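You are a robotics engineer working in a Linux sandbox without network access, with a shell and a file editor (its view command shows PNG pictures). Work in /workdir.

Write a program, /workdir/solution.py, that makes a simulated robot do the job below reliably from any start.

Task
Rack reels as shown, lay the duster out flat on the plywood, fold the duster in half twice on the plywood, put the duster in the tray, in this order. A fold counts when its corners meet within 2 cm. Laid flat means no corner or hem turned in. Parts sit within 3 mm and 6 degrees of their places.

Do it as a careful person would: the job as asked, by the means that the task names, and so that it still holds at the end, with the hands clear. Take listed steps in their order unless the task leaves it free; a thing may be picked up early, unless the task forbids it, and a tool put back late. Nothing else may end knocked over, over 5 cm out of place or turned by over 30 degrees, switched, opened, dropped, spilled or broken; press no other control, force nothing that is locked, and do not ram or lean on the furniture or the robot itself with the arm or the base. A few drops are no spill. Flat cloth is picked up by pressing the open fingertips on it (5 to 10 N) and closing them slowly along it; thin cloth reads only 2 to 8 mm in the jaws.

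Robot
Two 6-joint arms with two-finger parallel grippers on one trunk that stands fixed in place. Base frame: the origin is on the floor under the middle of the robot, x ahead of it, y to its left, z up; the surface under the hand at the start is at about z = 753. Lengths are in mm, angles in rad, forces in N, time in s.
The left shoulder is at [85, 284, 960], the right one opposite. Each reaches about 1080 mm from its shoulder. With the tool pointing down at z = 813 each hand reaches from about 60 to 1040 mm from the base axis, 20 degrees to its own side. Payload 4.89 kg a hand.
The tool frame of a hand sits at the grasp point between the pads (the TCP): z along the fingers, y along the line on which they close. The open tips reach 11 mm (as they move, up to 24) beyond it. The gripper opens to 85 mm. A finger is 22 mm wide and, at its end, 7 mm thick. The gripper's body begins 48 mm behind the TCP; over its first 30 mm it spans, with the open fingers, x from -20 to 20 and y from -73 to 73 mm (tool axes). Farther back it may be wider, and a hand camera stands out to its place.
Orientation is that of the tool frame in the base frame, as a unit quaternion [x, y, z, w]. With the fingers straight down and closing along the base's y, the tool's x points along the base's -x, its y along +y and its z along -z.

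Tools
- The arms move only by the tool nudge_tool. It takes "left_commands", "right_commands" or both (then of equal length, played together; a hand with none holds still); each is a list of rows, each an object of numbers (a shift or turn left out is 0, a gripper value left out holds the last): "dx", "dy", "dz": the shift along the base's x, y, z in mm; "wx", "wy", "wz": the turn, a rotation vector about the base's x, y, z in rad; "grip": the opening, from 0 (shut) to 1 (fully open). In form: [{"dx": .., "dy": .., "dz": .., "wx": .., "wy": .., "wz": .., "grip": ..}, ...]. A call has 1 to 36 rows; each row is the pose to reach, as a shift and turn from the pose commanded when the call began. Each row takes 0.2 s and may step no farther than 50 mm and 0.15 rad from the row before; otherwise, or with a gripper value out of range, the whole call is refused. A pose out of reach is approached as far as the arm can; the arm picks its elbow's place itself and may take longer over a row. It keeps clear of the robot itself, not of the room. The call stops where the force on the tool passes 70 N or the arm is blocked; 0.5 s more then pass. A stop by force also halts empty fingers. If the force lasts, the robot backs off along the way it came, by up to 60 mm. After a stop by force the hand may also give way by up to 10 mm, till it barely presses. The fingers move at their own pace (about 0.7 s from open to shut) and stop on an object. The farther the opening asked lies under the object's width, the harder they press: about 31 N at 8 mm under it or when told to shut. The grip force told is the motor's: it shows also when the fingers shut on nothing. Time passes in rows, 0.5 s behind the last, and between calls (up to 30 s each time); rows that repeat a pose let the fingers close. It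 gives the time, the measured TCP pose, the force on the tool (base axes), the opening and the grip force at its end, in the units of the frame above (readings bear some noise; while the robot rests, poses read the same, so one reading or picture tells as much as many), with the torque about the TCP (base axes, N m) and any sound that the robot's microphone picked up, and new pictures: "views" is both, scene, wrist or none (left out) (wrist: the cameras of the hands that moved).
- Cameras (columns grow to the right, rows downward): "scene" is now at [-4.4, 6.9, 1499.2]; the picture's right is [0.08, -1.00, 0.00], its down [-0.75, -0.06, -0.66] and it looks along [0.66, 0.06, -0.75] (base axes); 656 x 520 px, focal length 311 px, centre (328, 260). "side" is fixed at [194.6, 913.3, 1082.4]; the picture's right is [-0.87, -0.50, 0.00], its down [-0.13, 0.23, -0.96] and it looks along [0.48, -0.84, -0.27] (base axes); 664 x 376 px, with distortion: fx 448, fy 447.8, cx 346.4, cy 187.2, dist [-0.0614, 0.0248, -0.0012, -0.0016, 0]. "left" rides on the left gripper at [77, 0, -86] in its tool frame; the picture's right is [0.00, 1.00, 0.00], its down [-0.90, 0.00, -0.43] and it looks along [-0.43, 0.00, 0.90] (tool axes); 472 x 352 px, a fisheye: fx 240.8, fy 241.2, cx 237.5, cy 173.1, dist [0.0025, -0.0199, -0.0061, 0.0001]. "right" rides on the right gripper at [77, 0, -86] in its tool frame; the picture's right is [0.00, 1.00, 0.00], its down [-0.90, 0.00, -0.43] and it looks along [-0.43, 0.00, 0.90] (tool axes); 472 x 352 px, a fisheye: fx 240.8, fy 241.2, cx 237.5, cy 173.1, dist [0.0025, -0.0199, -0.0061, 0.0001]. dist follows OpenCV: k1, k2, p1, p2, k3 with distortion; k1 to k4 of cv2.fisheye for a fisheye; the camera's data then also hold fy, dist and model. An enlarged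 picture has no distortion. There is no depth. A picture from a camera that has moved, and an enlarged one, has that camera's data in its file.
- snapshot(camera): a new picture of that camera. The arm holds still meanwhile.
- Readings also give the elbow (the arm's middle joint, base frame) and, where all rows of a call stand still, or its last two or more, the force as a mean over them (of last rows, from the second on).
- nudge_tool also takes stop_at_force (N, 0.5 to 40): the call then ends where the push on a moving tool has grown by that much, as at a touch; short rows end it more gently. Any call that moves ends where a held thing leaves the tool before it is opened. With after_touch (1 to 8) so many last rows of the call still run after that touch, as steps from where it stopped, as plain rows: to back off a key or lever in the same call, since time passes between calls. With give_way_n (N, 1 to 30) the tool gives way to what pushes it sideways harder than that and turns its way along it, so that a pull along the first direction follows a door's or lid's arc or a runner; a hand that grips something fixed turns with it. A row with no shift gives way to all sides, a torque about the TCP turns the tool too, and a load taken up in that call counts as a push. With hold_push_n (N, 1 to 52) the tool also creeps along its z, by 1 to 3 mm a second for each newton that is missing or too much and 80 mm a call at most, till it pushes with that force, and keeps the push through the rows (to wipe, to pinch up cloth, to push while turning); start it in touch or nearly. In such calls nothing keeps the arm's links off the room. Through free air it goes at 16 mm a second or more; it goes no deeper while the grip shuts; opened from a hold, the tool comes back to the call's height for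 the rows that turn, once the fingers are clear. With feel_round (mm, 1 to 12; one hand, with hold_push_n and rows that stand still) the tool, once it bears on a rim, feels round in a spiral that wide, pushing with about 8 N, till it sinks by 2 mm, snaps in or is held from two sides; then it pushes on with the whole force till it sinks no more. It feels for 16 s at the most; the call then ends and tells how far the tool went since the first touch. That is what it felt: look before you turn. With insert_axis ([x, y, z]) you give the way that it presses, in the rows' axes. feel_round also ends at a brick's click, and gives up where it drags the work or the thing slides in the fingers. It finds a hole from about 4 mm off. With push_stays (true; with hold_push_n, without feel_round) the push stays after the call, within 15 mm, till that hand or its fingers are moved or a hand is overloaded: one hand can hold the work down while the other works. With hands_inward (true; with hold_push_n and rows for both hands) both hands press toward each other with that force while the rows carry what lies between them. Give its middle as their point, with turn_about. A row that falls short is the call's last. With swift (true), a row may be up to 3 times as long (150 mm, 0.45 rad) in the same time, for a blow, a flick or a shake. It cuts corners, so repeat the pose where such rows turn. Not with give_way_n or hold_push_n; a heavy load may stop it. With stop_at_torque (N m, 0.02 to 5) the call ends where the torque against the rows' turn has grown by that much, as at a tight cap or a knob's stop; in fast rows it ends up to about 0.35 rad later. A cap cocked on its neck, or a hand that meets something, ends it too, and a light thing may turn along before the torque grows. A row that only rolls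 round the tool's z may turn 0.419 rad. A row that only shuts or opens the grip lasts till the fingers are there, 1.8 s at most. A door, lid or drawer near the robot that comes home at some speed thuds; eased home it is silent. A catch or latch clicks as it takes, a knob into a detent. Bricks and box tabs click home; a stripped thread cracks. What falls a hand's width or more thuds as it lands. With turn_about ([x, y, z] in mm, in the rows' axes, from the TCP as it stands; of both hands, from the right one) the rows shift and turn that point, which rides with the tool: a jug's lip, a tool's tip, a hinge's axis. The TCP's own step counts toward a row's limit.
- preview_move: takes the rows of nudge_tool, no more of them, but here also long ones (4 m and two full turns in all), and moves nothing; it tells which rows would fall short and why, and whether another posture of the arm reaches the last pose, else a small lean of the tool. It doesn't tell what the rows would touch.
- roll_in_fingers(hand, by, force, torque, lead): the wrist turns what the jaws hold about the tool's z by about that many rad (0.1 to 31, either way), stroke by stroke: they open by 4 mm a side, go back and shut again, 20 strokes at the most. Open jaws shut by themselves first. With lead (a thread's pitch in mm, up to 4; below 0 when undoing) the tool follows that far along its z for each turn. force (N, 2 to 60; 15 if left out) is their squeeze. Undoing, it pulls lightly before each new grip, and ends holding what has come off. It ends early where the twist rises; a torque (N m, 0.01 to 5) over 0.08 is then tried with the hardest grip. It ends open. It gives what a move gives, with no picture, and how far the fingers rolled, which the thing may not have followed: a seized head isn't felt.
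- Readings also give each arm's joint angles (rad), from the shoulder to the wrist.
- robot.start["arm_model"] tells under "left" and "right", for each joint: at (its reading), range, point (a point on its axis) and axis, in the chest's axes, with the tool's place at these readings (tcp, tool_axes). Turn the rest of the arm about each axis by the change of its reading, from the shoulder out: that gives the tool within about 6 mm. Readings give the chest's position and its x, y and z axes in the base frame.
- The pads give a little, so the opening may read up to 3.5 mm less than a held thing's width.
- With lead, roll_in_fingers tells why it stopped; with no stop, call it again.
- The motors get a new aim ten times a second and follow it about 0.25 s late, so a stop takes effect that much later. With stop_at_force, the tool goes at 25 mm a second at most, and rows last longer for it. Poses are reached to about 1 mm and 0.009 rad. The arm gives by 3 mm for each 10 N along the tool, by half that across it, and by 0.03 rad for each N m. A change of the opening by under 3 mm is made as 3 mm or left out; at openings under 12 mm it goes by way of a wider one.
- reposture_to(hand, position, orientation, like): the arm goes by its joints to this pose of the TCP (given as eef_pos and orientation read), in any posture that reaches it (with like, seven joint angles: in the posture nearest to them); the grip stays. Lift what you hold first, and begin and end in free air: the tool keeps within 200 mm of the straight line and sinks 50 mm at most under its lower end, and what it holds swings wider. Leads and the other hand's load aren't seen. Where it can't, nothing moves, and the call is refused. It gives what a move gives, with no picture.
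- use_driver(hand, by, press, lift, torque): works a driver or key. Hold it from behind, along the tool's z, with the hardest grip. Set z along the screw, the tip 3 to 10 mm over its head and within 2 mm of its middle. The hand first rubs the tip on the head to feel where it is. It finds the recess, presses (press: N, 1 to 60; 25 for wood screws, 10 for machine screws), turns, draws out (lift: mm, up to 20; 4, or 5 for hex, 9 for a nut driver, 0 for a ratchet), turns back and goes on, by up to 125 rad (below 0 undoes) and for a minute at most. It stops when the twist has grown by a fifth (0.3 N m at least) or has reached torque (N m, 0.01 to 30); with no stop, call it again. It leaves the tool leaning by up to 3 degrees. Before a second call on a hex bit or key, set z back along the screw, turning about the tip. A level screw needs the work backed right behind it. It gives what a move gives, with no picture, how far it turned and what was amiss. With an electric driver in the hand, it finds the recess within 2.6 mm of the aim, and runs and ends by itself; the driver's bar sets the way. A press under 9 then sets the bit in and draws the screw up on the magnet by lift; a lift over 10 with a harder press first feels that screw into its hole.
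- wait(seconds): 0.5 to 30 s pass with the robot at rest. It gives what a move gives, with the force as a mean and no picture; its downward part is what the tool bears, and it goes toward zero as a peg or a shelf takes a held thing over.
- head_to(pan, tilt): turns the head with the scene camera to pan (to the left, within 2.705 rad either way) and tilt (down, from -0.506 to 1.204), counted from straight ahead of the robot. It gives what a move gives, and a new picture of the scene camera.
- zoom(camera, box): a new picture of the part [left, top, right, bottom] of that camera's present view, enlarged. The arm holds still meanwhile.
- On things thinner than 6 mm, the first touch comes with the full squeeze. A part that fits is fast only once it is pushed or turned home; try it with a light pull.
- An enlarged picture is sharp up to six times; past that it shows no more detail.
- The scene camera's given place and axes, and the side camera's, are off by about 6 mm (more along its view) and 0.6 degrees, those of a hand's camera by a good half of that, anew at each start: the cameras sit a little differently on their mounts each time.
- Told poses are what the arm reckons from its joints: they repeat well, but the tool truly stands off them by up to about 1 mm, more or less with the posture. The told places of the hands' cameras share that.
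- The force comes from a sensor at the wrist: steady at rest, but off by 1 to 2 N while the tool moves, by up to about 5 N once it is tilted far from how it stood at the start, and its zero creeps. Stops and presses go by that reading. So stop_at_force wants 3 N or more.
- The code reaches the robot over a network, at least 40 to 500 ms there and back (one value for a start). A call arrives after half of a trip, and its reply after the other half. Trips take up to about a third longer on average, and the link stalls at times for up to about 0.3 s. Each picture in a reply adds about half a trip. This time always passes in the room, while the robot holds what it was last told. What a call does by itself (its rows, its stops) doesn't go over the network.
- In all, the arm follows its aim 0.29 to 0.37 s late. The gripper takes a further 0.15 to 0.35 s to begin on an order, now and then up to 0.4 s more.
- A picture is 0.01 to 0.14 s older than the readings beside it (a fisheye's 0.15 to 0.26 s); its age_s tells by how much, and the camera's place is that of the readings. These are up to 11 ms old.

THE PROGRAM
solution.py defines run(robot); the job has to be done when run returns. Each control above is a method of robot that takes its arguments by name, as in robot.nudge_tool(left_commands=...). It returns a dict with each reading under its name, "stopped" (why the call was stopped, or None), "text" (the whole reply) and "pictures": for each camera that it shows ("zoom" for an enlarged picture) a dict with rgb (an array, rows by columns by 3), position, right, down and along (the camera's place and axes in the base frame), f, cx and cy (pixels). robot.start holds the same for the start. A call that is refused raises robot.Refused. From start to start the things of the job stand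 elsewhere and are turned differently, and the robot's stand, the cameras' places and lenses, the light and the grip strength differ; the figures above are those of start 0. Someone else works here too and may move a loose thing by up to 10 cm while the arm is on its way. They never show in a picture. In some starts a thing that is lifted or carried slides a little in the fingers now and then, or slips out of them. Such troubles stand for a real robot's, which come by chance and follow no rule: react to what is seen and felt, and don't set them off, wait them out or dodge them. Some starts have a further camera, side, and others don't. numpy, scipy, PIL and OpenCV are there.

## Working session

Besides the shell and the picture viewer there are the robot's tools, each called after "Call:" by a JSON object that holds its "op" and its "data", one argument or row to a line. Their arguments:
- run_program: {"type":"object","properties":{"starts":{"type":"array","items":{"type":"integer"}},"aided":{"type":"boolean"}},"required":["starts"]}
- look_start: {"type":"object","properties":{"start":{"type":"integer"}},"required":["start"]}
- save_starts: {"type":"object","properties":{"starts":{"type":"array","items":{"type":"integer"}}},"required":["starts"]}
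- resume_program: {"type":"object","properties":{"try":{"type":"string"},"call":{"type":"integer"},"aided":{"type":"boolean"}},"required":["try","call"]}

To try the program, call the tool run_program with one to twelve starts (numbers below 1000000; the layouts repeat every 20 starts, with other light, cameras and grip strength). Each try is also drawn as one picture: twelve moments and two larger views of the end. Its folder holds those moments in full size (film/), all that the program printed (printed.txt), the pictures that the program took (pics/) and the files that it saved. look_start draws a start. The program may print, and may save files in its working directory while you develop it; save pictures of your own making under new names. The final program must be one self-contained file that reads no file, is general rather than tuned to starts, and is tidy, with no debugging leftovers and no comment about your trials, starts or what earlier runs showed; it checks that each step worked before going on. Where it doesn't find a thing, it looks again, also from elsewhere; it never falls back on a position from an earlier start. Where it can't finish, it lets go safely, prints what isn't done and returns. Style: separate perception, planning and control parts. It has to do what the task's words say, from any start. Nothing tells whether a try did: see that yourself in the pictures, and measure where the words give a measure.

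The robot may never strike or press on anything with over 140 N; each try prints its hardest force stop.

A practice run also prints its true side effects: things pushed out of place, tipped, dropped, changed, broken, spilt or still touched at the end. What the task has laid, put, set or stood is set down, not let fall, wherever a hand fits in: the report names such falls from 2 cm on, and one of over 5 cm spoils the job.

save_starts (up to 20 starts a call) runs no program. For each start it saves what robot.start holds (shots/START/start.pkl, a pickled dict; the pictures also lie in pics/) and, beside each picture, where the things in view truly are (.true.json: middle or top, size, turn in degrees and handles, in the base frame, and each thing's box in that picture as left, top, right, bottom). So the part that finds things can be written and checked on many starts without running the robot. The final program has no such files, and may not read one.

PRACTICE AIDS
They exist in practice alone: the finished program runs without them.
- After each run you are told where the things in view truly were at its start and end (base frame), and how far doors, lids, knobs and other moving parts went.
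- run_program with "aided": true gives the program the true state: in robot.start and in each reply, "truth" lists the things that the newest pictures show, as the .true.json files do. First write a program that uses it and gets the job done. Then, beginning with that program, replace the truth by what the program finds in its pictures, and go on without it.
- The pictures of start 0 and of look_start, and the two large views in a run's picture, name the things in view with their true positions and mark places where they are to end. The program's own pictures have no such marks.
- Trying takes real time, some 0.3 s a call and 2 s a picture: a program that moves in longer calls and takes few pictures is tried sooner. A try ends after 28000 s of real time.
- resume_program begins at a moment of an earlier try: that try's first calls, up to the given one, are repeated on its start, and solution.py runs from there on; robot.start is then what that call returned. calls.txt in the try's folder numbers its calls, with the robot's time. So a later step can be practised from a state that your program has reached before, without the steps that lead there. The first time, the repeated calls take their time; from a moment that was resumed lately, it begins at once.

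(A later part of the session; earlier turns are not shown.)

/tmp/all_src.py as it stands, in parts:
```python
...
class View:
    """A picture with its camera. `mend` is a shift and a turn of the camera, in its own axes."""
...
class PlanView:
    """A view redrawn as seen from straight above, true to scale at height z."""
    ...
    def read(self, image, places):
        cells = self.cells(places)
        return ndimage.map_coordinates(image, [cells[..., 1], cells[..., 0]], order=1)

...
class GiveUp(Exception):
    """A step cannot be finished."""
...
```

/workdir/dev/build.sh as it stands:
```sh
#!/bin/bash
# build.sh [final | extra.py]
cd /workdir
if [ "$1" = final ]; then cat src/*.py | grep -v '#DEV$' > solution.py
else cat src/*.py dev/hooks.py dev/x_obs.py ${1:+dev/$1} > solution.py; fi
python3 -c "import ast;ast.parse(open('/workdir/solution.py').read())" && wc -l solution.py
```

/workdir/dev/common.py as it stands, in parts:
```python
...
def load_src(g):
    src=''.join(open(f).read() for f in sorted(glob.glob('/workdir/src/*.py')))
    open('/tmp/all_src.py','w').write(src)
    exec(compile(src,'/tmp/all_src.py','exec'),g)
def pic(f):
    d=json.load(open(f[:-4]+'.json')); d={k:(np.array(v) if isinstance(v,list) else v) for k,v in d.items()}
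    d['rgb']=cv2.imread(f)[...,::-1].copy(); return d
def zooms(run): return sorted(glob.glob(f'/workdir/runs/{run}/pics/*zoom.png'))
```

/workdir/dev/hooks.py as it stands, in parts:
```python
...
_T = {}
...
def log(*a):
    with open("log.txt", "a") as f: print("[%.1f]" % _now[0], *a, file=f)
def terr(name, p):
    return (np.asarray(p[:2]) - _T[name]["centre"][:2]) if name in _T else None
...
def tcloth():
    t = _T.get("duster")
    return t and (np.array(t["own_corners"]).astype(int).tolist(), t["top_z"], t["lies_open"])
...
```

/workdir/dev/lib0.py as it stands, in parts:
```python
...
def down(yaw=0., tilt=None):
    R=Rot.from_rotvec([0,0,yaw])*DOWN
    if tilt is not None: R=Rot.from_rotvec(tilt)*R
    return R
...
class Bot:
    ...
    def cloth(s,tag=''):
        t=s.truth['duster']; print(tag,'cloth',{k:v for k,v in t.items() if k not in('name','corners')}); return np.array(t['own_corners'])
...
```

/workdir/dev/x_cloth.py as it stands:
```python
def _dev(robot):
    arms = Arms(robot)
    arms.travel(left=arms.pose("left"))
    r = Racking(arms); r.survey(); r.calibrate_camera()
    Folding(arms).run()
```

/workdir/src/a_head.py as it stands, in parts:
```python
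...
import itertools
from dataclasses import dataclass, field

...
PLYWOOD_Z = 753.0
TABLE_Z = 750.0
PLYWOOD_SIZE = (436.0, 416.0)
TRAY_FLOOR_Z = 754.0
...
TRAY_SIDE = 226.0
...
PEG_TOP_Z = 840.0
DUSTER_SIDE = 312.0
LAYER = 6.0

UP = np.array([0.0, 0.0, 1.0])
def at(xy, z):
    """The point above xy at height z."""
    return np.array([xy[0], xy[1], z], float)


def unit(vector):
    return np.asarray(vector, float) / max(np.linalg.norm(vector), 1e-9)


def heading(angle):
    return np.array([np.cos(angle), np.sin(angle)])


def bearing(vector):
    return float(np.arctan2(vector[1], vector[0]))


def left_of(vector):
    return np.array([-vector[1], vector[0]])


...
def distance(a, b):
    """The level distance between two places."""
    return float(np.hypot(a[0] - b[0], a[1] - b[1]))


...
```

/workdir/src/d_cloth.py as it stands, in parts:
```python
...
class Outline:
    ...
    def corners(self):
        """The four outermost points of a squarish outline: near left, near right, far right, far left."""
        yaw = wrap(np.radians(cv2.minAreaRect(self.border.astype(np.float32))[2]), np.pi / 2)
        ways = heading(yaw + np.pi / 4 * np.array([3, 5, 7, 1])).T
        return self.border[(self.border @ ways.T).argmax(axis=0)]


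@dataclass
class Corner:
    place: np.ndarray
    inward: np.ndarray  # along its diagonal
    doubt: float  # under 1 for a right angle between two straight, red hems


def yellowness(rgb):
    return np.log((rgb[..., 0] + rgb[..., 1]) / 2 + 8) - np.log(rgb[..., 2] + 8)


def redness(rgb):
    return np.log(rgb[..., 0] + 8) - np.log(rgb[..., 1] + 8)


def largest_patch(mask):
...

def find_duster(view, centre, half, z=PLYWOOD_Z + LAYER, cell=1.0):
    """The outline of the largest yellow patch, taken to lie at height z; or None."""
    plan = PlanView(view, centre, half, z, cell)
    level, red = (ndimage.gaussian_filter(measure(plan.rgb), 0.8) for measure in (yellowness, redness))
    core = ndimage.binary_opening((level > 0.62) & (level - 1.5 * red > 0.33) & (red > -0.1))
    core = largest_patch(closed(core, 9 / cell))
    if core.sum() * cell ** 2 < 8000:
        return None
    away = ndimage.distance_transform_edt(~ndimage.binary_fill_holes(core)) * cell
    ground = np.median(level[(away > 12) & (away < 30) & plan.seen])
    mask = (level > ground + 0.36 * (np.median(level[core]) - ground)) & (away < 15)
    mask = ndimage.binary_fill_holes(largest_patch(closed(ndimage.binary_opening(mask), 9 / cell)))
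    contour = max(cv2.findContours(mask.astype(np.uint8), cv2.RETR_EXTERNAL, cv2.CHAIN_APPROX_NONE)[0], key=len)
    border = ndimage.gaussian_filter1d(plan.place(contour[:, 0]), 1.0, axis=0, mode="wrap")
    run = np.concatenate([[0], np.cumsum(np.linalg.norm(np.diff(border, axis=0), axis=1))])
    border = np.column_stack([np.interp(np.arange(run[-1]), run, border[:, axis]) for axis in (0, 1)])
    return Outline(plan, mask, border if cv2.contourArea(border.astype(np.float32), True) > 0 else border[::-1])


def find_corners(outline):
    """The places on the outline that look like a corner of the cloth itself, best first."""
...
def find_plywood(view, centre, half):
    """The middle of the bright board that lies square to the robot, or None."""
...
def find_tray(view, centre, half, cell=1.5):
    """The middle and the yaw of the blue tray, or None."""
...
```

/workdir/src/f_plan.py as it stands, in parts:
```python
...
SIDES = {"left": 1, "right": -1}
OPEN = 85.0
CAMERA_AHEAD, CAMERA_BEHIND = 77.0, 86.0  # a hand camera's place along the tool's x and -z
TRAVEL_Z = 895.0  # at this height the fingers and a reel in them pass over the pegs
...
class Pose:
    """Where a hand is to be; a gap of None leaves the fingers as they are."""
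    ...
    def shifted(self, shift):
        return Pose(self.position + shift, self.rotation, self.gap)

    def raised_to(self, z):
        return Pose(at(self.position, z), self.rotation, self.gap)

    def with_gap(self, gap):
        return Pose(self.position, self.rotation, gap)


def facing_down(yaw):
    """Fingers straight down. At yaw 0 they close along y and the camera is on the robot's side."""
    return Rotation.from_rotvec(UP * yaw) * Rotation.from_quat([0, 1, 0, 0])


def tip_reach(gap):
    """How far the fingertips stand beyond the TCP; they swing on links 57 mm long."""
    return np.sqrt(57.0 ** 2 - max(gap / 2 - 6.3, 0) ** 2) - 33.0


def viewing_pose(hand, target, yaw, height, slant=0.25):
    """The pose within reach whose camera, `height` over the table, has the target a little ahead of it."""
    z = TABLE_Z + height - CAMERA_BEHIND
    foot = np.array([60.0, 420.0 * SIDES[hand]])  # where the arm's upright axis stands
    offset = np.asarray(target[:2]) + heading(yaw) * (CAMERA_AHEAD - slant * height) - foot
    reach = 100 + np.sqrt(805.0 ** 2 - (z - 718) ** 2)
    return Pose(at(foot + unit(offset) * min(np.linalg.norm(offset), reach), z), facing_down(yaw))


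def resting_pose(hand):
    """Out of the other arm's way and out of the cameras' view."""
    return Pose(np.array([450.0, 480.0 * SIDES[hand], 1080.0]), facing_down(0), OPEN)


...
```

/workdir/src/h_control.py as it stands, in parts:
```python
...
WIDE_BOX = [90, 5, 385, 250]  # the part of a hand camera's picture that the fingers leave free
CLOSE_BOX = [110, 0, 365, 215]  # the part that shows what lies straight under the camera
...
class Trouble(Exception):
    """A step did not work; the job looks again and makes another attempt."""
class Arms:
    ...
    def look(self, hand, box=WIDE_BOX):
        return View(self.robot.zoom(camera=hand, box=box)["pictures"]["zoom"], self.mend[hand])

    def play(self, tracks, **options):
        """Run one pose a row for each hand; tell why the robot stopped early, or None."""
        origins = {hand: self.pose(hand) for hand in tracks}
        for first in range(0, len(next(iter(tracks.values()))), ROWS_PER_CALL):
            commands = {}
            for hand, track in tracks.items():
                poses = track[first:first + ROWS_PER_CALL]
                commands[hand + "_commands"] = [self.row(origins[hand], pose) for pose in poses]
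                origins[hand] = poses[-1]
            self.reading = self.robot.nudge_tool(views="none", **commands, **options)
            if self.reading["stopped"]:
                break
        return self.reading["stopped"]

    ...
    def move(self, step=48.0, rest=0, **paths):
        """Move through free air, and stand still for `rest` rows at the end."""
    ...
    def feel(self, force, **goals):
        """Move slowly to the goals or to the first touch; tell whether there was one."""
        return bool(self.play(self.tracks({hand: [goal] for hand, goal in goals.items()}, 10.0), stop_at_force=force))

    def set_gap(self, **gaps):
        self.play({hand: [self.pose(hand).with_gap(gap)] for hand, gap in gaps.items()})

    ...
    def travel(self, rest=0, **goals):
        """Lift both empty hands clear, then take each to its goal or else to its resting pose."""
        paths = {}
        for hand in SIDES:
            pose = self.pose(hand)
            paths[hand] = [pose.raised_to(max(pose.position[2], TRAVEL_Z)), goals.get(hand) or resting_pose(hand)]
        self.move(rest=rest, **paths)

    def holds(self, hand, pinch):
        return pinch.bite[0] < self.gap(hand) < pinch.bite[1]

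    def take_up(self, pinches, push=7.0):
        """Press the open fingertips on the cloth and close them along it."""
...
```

View /workdir/dev/o.png

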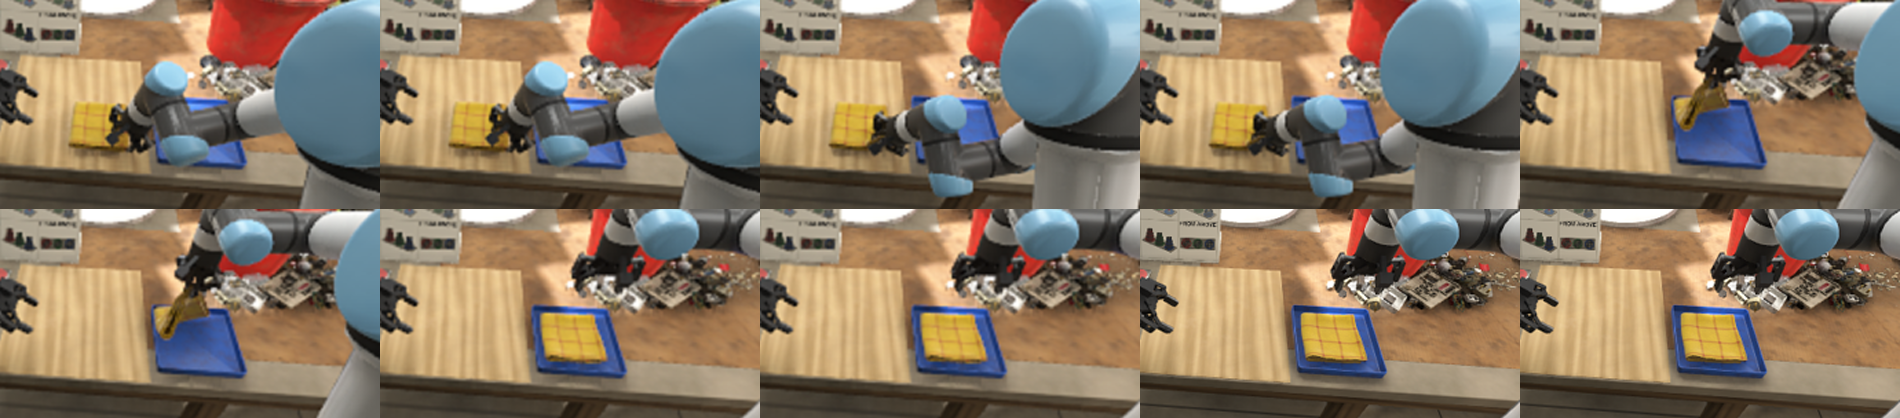

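```bash
cd /workdir && python3 - <<'E'
p='/workdir/src/a_head.py'; s=open(p).read()
s=s.replace("from dataclasses import dataclass, field","from dataclasses import dataclass, field, replace")
s=s.replace('''DUSTER_SIDE = 312.0
LAYER = 6.0
''','''DUSTER_SIDE = 312.0
HEAP, FLAT, HALVED, QUARTERED, STOWED = range(5)  # the duster's stages
''')
open(p,'w').write(s)

p='/workdir/src/d_cloth.py'; s=open(p).read()
s=s.replace('''def find_duster(view, centre, half, z=PLYWOOD_Z + LAYER, cell=1.0):
    """The outline of the largest yellow patch, taken to lie at height z; or None."""
    plan = PlanView(view, centre, half, z, cell)
''','''def find_duster(view, centre, half, stage=HEAP, cell=1.0):
    """The outline of the largest yellow patch, taken to be as thick as the duster is at this stage; or None."""
    plan = PlanView(view, centre, half, PLYWOOD_Z + (5, 5, 11, 22, 22)[stage], cell)
''')
s=s.replace('''        return self.border[(self.border @ ways.T).argmax(axis=0)]
''','''        return self.border[(self.border @ ways.T).argmax(axis=0)]

    def lies_within(self, middle, size, yaw=0.0):
        offsets = (self.border - middle) @ np.column_stack([heading(yaw), left_of(heading(yaw))])
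        return bool(np.all(np.abs(offsets) < np.asarray(size) / 2))

    def has_shape(self, stage):
        """Whether the size fits the stage. A corner or hem turned in makes it less; ends that miss make it more."""
        widths, depths, areas, slack = {FLAT: ((299, 322), (299, 322), (0.99, 1.09), 12),
                                        HALVED: ((296, 330), (140, 159), (0.48, 0.545), 14),
                                        QUARTERED: ((134, 167), (136, 163), (0.23, 0.28), 18),
                                        STOWED: ((126, 176), (126, 172), (0.21, 0.3), 25)}[stage]
        corners = self.corners()
        sides = np.linalg.norm(corners - np.roll(corners, -1, axis=0), axis=1)
        diagonals = np.linalg.norm(corners[:2] - corners[2:], axis=1)
        measures = ((sides[::2], widths), (sides[1::2], depths), (self.area / DUSTER_SIDE ** 2, areas))
        return all(np.all((low < value) & (value < high)) for value, (low, high) in measures) and np.ptp(diagonals) < slack
''')
open(p,'w').write(s)

p='/workdir/src/f_plan.py'; s=open(p).read()
a=s.index('def viewing_pose'); b=s.index('def resting_pose')
s=s[:a]+'''def within_reach(hand, position):
    """The nearest place at that height where the hand can point straight down."""
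    foot = np.array([60.0, 420.0 * SIDES[hand]])  # where the arm's upright axis stands
    reach = 100 + np.sqrt(805.0 ** 2 - (position[2] - 718) ** 2)
    return at(foot + unit(position[:2] - foot) * min(distance(position, foot), reach), position[2])


def viewing_pose(hand, target, yaw, height, slant=0.25):
    """The pose whose camera, `height` over the table, has the target a little ahead of it."""
    place = np.asarray(target[:2]) + heading(yaw) * (CAMERA_AHEAD - slant * height)
    return Pose(within_reach(hand, at(place, TABLE_Z + height - CAMERA_BEHIND)), facing_down(yaw))


'''+s[b:]
open(p,'w').write(s)

p='/workdir/src/h_control.py'; s=open(p).read()
s=s.replace('''    def play(self''','''    def look_round(self, pan):
        return View(self.robot.head_to(pan=pan, tilt=0.8)["pictures"]["scene"])

    def play(self''')
a=s.index('    def holds(')
s=s[:a]+'''    def take_up(self, pinches):
        """Press the open fingertips on the cloth and close them along it."""
        opened = {hand: pinch.closed_to(pinch.span) for hand, pinch in pinches.items()}
        self.travel(**{hand: pose.raised_to(TRAVEL_Z) for hand, pose in opened.items()})
        self.move(step=30, **{hand: [pose.shifted(UP * 14)] for hand, pose in opened.items()})
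        self.play({hand: [self.pose(hand)] * 7 for hand in pinches}, hold_push_n=7)
        log("pressed", {hand: self.pose(hand).position - opened[hand].position for hand in pinches})  #DEV
        self.play({hand: [pose.shifted(UP * (self.pose(hand).position - opened[hand].position))
                          for pose in pinch.closing()] for hand, pinch in pinches.items()}, hold_push_n=7)
        log("closed", {hand: self.gap(hand) for hand in pinches})  #DEV
        if not all(pinch.bite[0] < self.gap(hand) < pinch.bite[1] for hand, pinch in pinches.items()):
            raise Trouble("the fingers did not take up the cloth as planned")


'''
open(p,'w').write(s)
E
cat > src/g_clothplan.py <<'E'
# ======================================================================================
# Planning: the duster
# ======================================================================================

P = dict(skew=5.0, short1=0.0, back=5.0, skew2=0.0, grip2=0.46, z2=23.0, lean2=-0.6, apart=125)  #DEV


@dataclass
class Pinch:
    """A hold on an edge of the cloth. One fingertip presses on it, and the other sweeps the edge in."""
    tip: np.ndarray  # where the inner fingertip comes down and stays
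    inward: np.ndarray
    side: int  # the sign of the tool's y along `inward`
    span: float = 38.0  # the opening at first
    bite: tuple = (1.5, 9.0)  # the openings that tell of a good hold
    scoop: float = 0.0  # how far the outer fingertip keeps below the inner one, to get under several layers

    def pose(self, gap, lean=0.0, shift=0.0):
        """The hand at this opening, with its inner fingertip shifted; a positive lean takes the wrist outward."""
        along = at(self.inward * np.sin(lean), -np.cos(lean))
        across = at(self.inward * np.cos(lean), np.sin(lean))
        axes = np.column_stack([np.cross(across * self.side, along), across * self.side, along])
        return Pose(self.tip + shift - along * tip_reach(gap) - across * gap / 2, Rotation.from_matrix(axes))

    def lean(self, gap):
        return np.arcsin(min(self.scoop / gap, 0.52))

    def closed_to(self, gap):
        return self.pose(gap, self.lean(gap)).with_gap(gap)

    def closing(self):
        """The rows of a slow closing that ends with the full squeeze."""
        last = 0.8 * self.bite[1]
        gaps = np.linspace(self.span, last, int((self.span - last) / 3.5) + 1)[1:]
        track = [self.closed_to(gap).with_gap(gap if gap > 12 else 0.0) for gap in gaps]
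        return track + [track[-1].with_gap(0.0)] * 2

    def opening(self, gap, lean=0.0):
        """The rows that open the jaws away from the inner fingertip and draw them off the cloth."""
        track = [self.pose(wider, lean).with_gap(wider) for wider in gap + np.arange(5, 26, 5)]
        return track + [track[-1].shifted(at(-self.inward * out, up)) for out, up in ((5, 10), (10, 25), (15, 55))]

    def path(self, gap, waypoints):
        """Poses for waypoints of the inner fingertip, each given as a shift inward, a shift upward and a lean."""
        return [self.pose(gap, lean, at(self.inward * inward, up)) for inward, up, lean in waypoints]

    def arch(self, gap, goal, lean=-0.6, height=100.0):
        """The path that takes the held edge over the cloth until the inner fingertip is at `goal`."""
        return [self.pose(gap, self.lean(gap) * (1 - share) + lean * share,
                          (goal - self.tip) * (1 - np.cos(np.pi * share)) / 2 + UP * height * np.sin(np.pi * share))
                for share in np.linspace(0, 1, 9)[1:]]


def corner_pinch(corner, hand, sense):
    """The hold on a corner that closes along the hem that leads to the other hand."""
    along, across = (heading(bearing(corner.inward) + way * sense * SIDES[hand] * np.pi / 4) for way in (1, -1))
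    return Pinch(at(corner.place + along * 30 + across * 19, PLYWOOD_Z + 3), along, -SIDES[hand])


def wrist_turn(pinch):
    return abs(bearing(-left_of(pinch.inward * pinch.side)))


def plan_corner_pair(corners, outline):
    """The holds on two neighbouring corners, and which way along x to trail the cloth out; or None."""
    plans = []
    for pair in itertools.combinations([corner for corner in corners[:5] if corner.doubt < 1.3], 2):
        right, left = sorted(pair, key=lambda corner: corner.place[1])
        chord = unit(left.place - right.place)
        sense = np.sign((outline.middle - left.place) @ left_of(chord))
        pinches = {"left": corner_pinch(left, "left", sense), "right": corner_pinch(right, "right", sense)}
        turn = max(map(wrist_turn, pinches.values()))
        reached = all(distance(within_reach(hand, p.tip + UP * 140), p.tip) < 1 for hand, p in pinches.items())
        if 210 < distance(left.place, right.place) < DUSTER_SIDE + 20 and chord[1] > 0.45 and turn < 2 and reached:
            plans.append((left.doubt + right.doubt + 0.2 * turn, pinches, sense))
    return min(plans, key=lambda plan: plan[0])[1:] if plans else None


def spread_holds(middle, sense):
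    """The two corner holds as they are when the cloth lies flat round `middle`."""
    return {hand: Pinch(at(middle + [sense * 130, side * P["apart"]], PLYWOOD_Z + 6), np.array([0.0, -side]), -side)
            for hand, side in SIDES.items()}


def spread_path(hold, gap, sense):
    """The hand's places while the cloth is hung up, and while it is trailed out to the flat hold."""
    poses = [hold.pose(gap, shift=np.array([-sense * back, 0, up])) for back, up in (
        (130, 317), (278, 297), (268, 262), (238, 217), (128, 107), (28, 32), (3, 17), (0, 0))]
    return poses[:2], poses[2:]


def plan_loosening(corners, outline, count):
    """A hold for one hand on a cloth that shows no pair of free corners; each count gives another."""
    ends = corners[:4] + [Corner(place, unit(outline.middle - place), np.inf) for place in outline.corners()]
    end = ends[count % len(ends)]
    hand = "left" if end.place[1] > 0 else "right"
    holds = [Pinch(at(end.place + end.inward * 42, PLYWOOD_Z + 6), end.inward, side, 48.0, (1.5, 16.0)) for side in (1, -1)]
    return hand, min(holds, key=wrist_turn)


def trailing_path(hand, rotation, board):
    """The path on which one hand hangs the cloth up and trails it out across the plywood."""
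    return [Pose(within_reach(hand, at(board + np.array([130, 100 * SIDES[hand]]) * share, PLYWOOD_Z + up)), rotation)
            for share, up in ((-1, 470), (-0.95, 400), (0, 190), (0.9, 60), (1, 40))]


def plan_first_fold(corners):
    """For each hand, the hold by a far corner and the place by the near corner that it is taken to."""
    near_left, near_right, far_right, far_left = corners
    inward = unit(near_left + near_right - far_left - far_right)
    plan = {}
    for hand, far, near in (("left", far_left, near_left), ("right", far_right, near_right)):
        to_middle = left_of(inward) * SIDES[hand] * 20
        pinch = Pinch(at(far + to_middle + inward * 30, PLYWOOD_Z + 3), inward, SIDES[hand])
        plan[hand] = pinch, at(near + to_middle * 1.2 - inward * (30 + P["short1"]) + left_of(inward) * P["skew"], PLYWOOD_Z + 13)
    return plan


def plan_second_fold(corners):
    """For the nearer hand, the hold on the left edge and the place by the right edge that it is taken to."""
    near_left, near_right, far_right, far_left = corners
    inward = unit(near_right + far_right - near_left - far_left)
    start, end = (near + (far - near) * P["grip2"] for near, far in ((near_left, far_left), (near_right, far_right)))
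    pinch = Pinch(at(start + inward * 30, PLYWOOD_Z + 6), inward, -1, bite=(5.0, 13.0), scoop=7.0)
    hand = "left" if corners[:, 1].mean() > 0 else "right"
    return {hand: (pinch, at(end - inward * (30 + P["back"]) + left_of(inward) * P["skew2"], PLYWOOD_Z + P["z2"]))}


def packet_pinch(corners):
    """The hold that clamps all four corners of the folded duster, so that it cannot come undone."""
    _, loose_end, _, folded_end = corners
    inward = unit(folded_end - loose_end)
    return Pinch(at(loose_end + inward * 44, PLYWOOD_Z + 14), inward, 1, 56.0, (7.0, 20.0), 14.0)


def hold_in_tray(pinch, tray, yaw):
    """The same hold as it is when the folded duster lies in the tray, with room for the outer finger."""
    inward = heading(yaw + np.pi / 4)
    return replace(pinch, tip=at(tray - inward * 52, TRAY_FLOOR_Z + 17), inward=inward)


PACKET_LIFT = ((10, 50, 0.5), (50, 130, 0.0), (100, 230, 0.0))
PACKET_LANDING = ((160, 227, 0.0), (160, 167, 0.0), (115, 123, 0.0), (52, 67, 0.4), (8, 27, 0.4), (0, 0, 0.4))


E
cat > src/k_clothjob.py <<'E'
# ======================================================================================
# The job: spreading, folding and stowing the duster
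# ======================================================================================

class Folding:
    """Takes the duster from a heap to the tray, and judges by its outline how far each step got."""

    def __init__(self, arms):
        self.arms = arms
        self.stage = HEAP
        self.outline = self.place = self.board = self.tray = None
        self.spreads = self.loosenings = 0

    def run(self):
        self.find_things()
        for _ in range(20):
            try:
                (self.spread, self.fold_first, self.fold_second, self.stow)[self.stage]()
            except Trouble as trouble:
                log("TROUBLE", trouble)  #DEV
                self.let_go()
            self.judge(self.view_duster())
            if self.stage == STOWED:
                return
        raise GiveUp("the duster did not take the shape asked for")

    def view_from(self, hand, target, height, slant=0.25, box=WIDE_BOX):
        self.arms.travel(rest=2, **{hand: viewing_pose(hand, target, 0.0, height, slant).with_gap(OPEN)})
        return self.arms.look(hand, box)

    def overviews(self):
        self.arms.travel()
        yield from map(self.arms.look_round, (0.0, 0.4, -0.4))
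        for (hand, side), ahead in itertools.product(SIDES.items(), (520, 720)):
            yield self.view_from(hand, [ahead, 180 * side], 450)

    def search(self, name, finder):
        """What the finder makes of the first overview in which it finds anything."""
        for view in self.overviews():
            found = finder(view)
            if found is not None:
                return found
        raise GiveUp(f"the {name} was not found")

    def search_duster(self):
        return self.search("duster", lambda view: find_duster(view, [650, 0], 650, cell=3.0)).middle

    def find_things(self):
        self.place = self.search_duster()
        view = self.view_duster()
        self.board = find_plywood(view, self.place, 420)
        if self.board is None:
            self.board = self.search("plywood", lambda overview: find_plywood(overview, self.place, 420))
        log("things", self.place, self.board, "err", self.board - _T["plywood_top"]["top"][:2] if "plywood_top" in _T else "")  #DEV
        self.judge(view)

    def view_duster(self):
        """A view from above the duster, wherever it is now."""
        for _ in range(4):
            in_tray = self.tray is not None and distance(self.place, self.tray[0]) < TRAY_SIDE / 2
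            view = self.view_from("right" if in_tray else "left", self.place, 430)
            outline, expected = find_duster(view, self.place, 330), self.place
            self.place = outline.middle if outline else self.search_duster()
            if outline and distance(self.place, expected) < 50:
                return view
        raise GiveUp("the duster is not to be seen from above")

    def judge(self, view):
        """Take down the furthest stage that the duster can have reached and that its outline bears out."""
        log("TRUE", self.stage, tcloth())  #DEV
        for stage in range(self.stage + 1, HEAP, -1):
            outline = find_duster(view, self.place, 330, stage)
            C = outline.corners()  #DEV
            log("look", stage, "area %.3f" % (outline.area / 312 ** 2), "sides", np.linalg.norm(C - np.roll(C, -1, 0), axis=1), "diag", np.linalg.norm(C[:2] - C[2:], axis=1), C.round().astype(int).tolist(), outline.has_shape(stage))  #DEV
            if outline and outline.has_shape(stage) and self.is_in_place(view, outline, stage):
                self.stage, self.outline = stage, outline
                return
        self.stage = HEAP

    def is_in_place(self, view, outline, stage):
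        if stage == STOWED:
            middle, yaw = find_tray(view, self.place, 300) or self.tray
            return outline.lies_within(middle, TRAY_SIDE, yaw)
        return stage == self.stage or outline.lies_within(self.board, np.add(PLYWOOD_SIZE, 10))

    def spread(self):
        """Hang the duster up by two neighbouring corners and trail it out flat on the plywood."""
        arms = self.arms
        large = self.outline is not None or self.spreads or self.loosenings
        view = self.view_from("left", self.place, 430) if large else self.view_from("left", self.place, 330, 0.12, CLOSE_BOX)
        outline = find_duster(view, self.place, 300)
        if outline is None:
            raise Trouble("the duster has gone")
        corners = find_corners(outline)
        log("corners", [(c.place, round(float(c.doubt), 2)) for c in corners[:4]])  #DEV
        plan = plan_corner_pair(corners, outline)
        self.spreads += 1
        if plan is None or self.spreads > 2:
            return self.loosen(corners, outline)
        pinches, sense = plan
        arms.take_up(pinches)
        self.place = self.board + [-15.0, -15.0]
        holds = spread_holds(self.place, sense)
        paths = {hand: spread_path(hold, arms.gap(hand), sense) for hand, hold in holds.items()}
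        arms.move(step=25, rest=3, **{hand: [arms.pose(hand).shifted(UP * 70)] + paths[hand][0] for hand in SIDES})
        log("hanging", arms.gap("left"), arms.gap("right"), arms.reading["left_force"], arms.reading["right_force"])  #DEV
        arms.move(step=20, **{hand: paths[hand][1] for hand in SIDES})
        arms.play({hand: hold.opening(arms.gap(hand)) for hand, hold in holds.items()})

    def loosen(self, corners, outline):
        """Hang the duster up by one end and trail it out, so that other corners come free."""
        hand, pinch = plan_loosening(corners, outline, self.loosenings)
        self.spreads, self.loosenings = 0, self.loosenings + 1
        self.arms.take_up({hand: pinch})
        self.trail_out(hand)

    def trail_out(self, hand):
        arms, held = self.arms, self.arms.pose(hand)
        upright = facing_down(bearing(-left_of(held.rotation.apply([0, 1, 0]))))
        path = trailing_path(hand, upright, self.board)
        arms.move(step=30, rest=3, **{hand: [Pose(within_reach(hand, at(held.position, 1100)), upright), path[0]]})
        arms.move(step=20, **{hand: path[1:]})
        arms.set_gap(**{hand: 45.0})
        self.place = self.board

    def fold_first(self):
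        self.fold(plan_first_fold(self.outline.corners()))

    def fold_second(self):
        self.fold(plan_second_fold(self.outline.corners()))

    def fold(self, plan):
        arms = self.arms
        arms.take_up({hand: pinch for hand, (pinch, _) in plan.items()})
        arms.move(step=28, **{hand: pinch.arch(arms.gap(hand), goal) for hand, (pinch, goal) in plan.items()})
        arms.set_gap(**{hand: arms.gap(hand) + 21 for hand in plan})
        arms.move(step=30, **{hand: [arms.pose(hand).shifted(at(pinch.inward * 42, 35))] for hand, (pinch, _) in plan.items()})
        self.place = self.place + np.mean([goal - pinch.tip for pinch, goal in plan.values()], axis=0)[:2] * 0.31

    def stow(self):
        """Carry the folded duster by its four corners and lay it down in the tray."""
        arms = self.arms
        rough = self.tray or self.search("tray", lambda view: find_tray(view, self.board, 700, 3.0))
        self.tray = find_tray(self.view_from("right", rough[0], 400), rough[0], 300)
        if self.tray is None:
            raise Trouble("the tray is not where it was seen")
        log("tray", self.tray, terr("tray", self.tray[0]))  #DEV
        pinch = packet_pinch(self.outline.corners())
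        arms.take_up({"right": pinch})
        gap = arms.gap("right")
        arms.move(step=25, rest=2, right=pinch.path(gap, PACKET_LIFT) + hold_in_tray(pinch, *self.tray).path(gap, PACKET_LANDING[:1]))
        seen = find_tray(View(arms.robot.snapshot(camera="right")["pictures"]["right"]), self.tray[0], 300)
        log("tray again", seen and seen[0] - self.tray[0], tcloth())  #DEV
        hold = hold_in_tray(pinch, *self.tray)
        landing = hold.path(gap, PACKET_LANDING)
        arms.move(step=20, right=landing[:-1])
        arms.feel(8, right=landing[-1])
        log("landed", arms.pose("right").position - landing[-1].position, arms.reading["right_force"])  #DEV
        arms.play({"right": hold.opening(gap, PACKET_LANDING[-1][2])})
        self.place = self.tray[0]

    def let_go(self):
        """Lay down what the hands still hold, and open them."""
        arms = self.arms
        holding = [hand for hand in SIDES if 1.5 < arms.gap(hand) < 20]
        aloft = [hand for hand in holding if arms.pose(hand).position[2] > PLYWOOD_Z + 70]
        if len(aloft) == 1:
            arms.travel(**{aloft[0]: arms.pose(aloft[0])})
            self.trail_out(aloft[0])
        elif aloft:
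            arms.feel(5, **{hand: arms.pose(hand).raised_to(PLYWOOD_Z + 40) for hand in aloft})
        arms.set_gap(**{hand: max(arms.gap(hand), 40.0) for hand in SIDES})


E
dev/build.sh x_cloth.py; cd dev; cat > t5.py <<'E'
from common import *
load_src(globals())
for s in [1,4,6,7,8,9,12,15,16,19]:
    run=f'015_start{s}'; T=json.load(open(f'/workdir/runs/{run}/truth.json'))
    o=find_duster(View(pic(zooms(run)[5])),T['duster']['centre'],230); pin,sense=plan_corner_pair(find_corners(o),o)
    print(s,sense,[(p.tip,(p.closed_to(38).rotation*facing_down(0).inv()).as_rotvec(),round(wrist_turn(p),2)) for p in pin.values()])
h=spread_holds(np.array([640,25.]),1); print([[p.position for p in q] for q in spread_path(h['left'],4.4,1)],[p.position for p in h['right'].opening(4)])
E
python3 t5.py
```

```text
1344 solution.py
1 1.0 [(array([698.9,  85. , 756. ]), array([-0.,  0.,  1.]), 1.0), (array([ 711.6, -104.8,  756. ]), array([ 0. ,  0. , -0.6]), 0.57)]
4 1.0 [(array([701.5, 155.1, 756. ]), array([-0. ,  0. ,  1.3]), 1.28), (array([797.1, -29.4, 756. ]), array([ 0. ,  0. , -0.1]), 0.15)]
6 1.0 [(array([778.8, -29.5, 756. ]), array([-0.,  0.,  1.]), 1.02), (array([ 807.4, -224.5,  756. ]), array([ 0. ,  0. , -0.5]), 0.51)]
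7 1.0 [(array([733.6,  98.7, 756. ]), array([-0.,  0.,  1.]), 1.03), (array([765.6, -89.2, 756. ]), array([ 0. ,  0. , -0.5]), 0.48)]
8 1.0 [(array([583.1, 104.4, 756. ]), array([-0.,  0.,  1.]), 1.03), (array([636.1, -78.5, 756. ]), array([ 0. ,  0. , -0.1]), 0.13)]
9 1.0 [(array([623.7,  16. , 756. ]), array([-0. ,  0. ,  1.3]), 1.35), (array([ 708.5, -149.8,  756. ]), array([ 0. ,  0. , -0.4]), 0.36)]
12 1.0 [(array([604.9,  34. , 756. ]), array([-0. ,  0. ,  1.4]), 1.36), (array([ 702.7, -125.1,  756. ]), array([0., 0., 0.]), 0.03)]
15 1.0 [(array([674.1, 100.8, 756. ]), array([-0. ,  0. ,  1.6]), 1.55), (array([774.9, -58.4, 756. ]), array([ 0. ,  0. , -0.1]), 0.14)]
16 1.0 [(array([683.8,  21.5, 756. ]), array([-0. ,  0. ,  0.8]), 0.82), (array([ 654.1, -169.8,  756. ]), array([ 0. ,  0. , -0.8]), 0.8)]
19 1.0 [(array([692.7, 155.2, 756. ]), array([-0. ,  0. ,  1.5]), 1.53), (array([799.6,   0.6, 756. ]), array([ 0. ,  0. , -0.1]), 0.05)]
[[array([ 640. ,  152.2, 1100. ]), array([ 492. ,  152.2, 1080. ])], [array([ 502. ,  152.2, 1045. ]), array([ 532. ,  152.2, 1000. ]), array([642. , 152.2, 890. ]), array([742. , 152.2, 815. ]), array([767. , 152.2, 800. ]), array([770. , 152.2, 783. ])]] [array([ 770. , -104.5,  783. ]), array([ 770., -107.,  783.]), array([ 770. , -109.5,  782.9]), array([ 770. , -112. ,  782.7]), array([ 770. , -114.5,  782.4]), array([ 770. , -119.5,  792.4]), array([ 770. , -124.5,  807.4]), array([ 770. , -129.5,  837.4])]
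```

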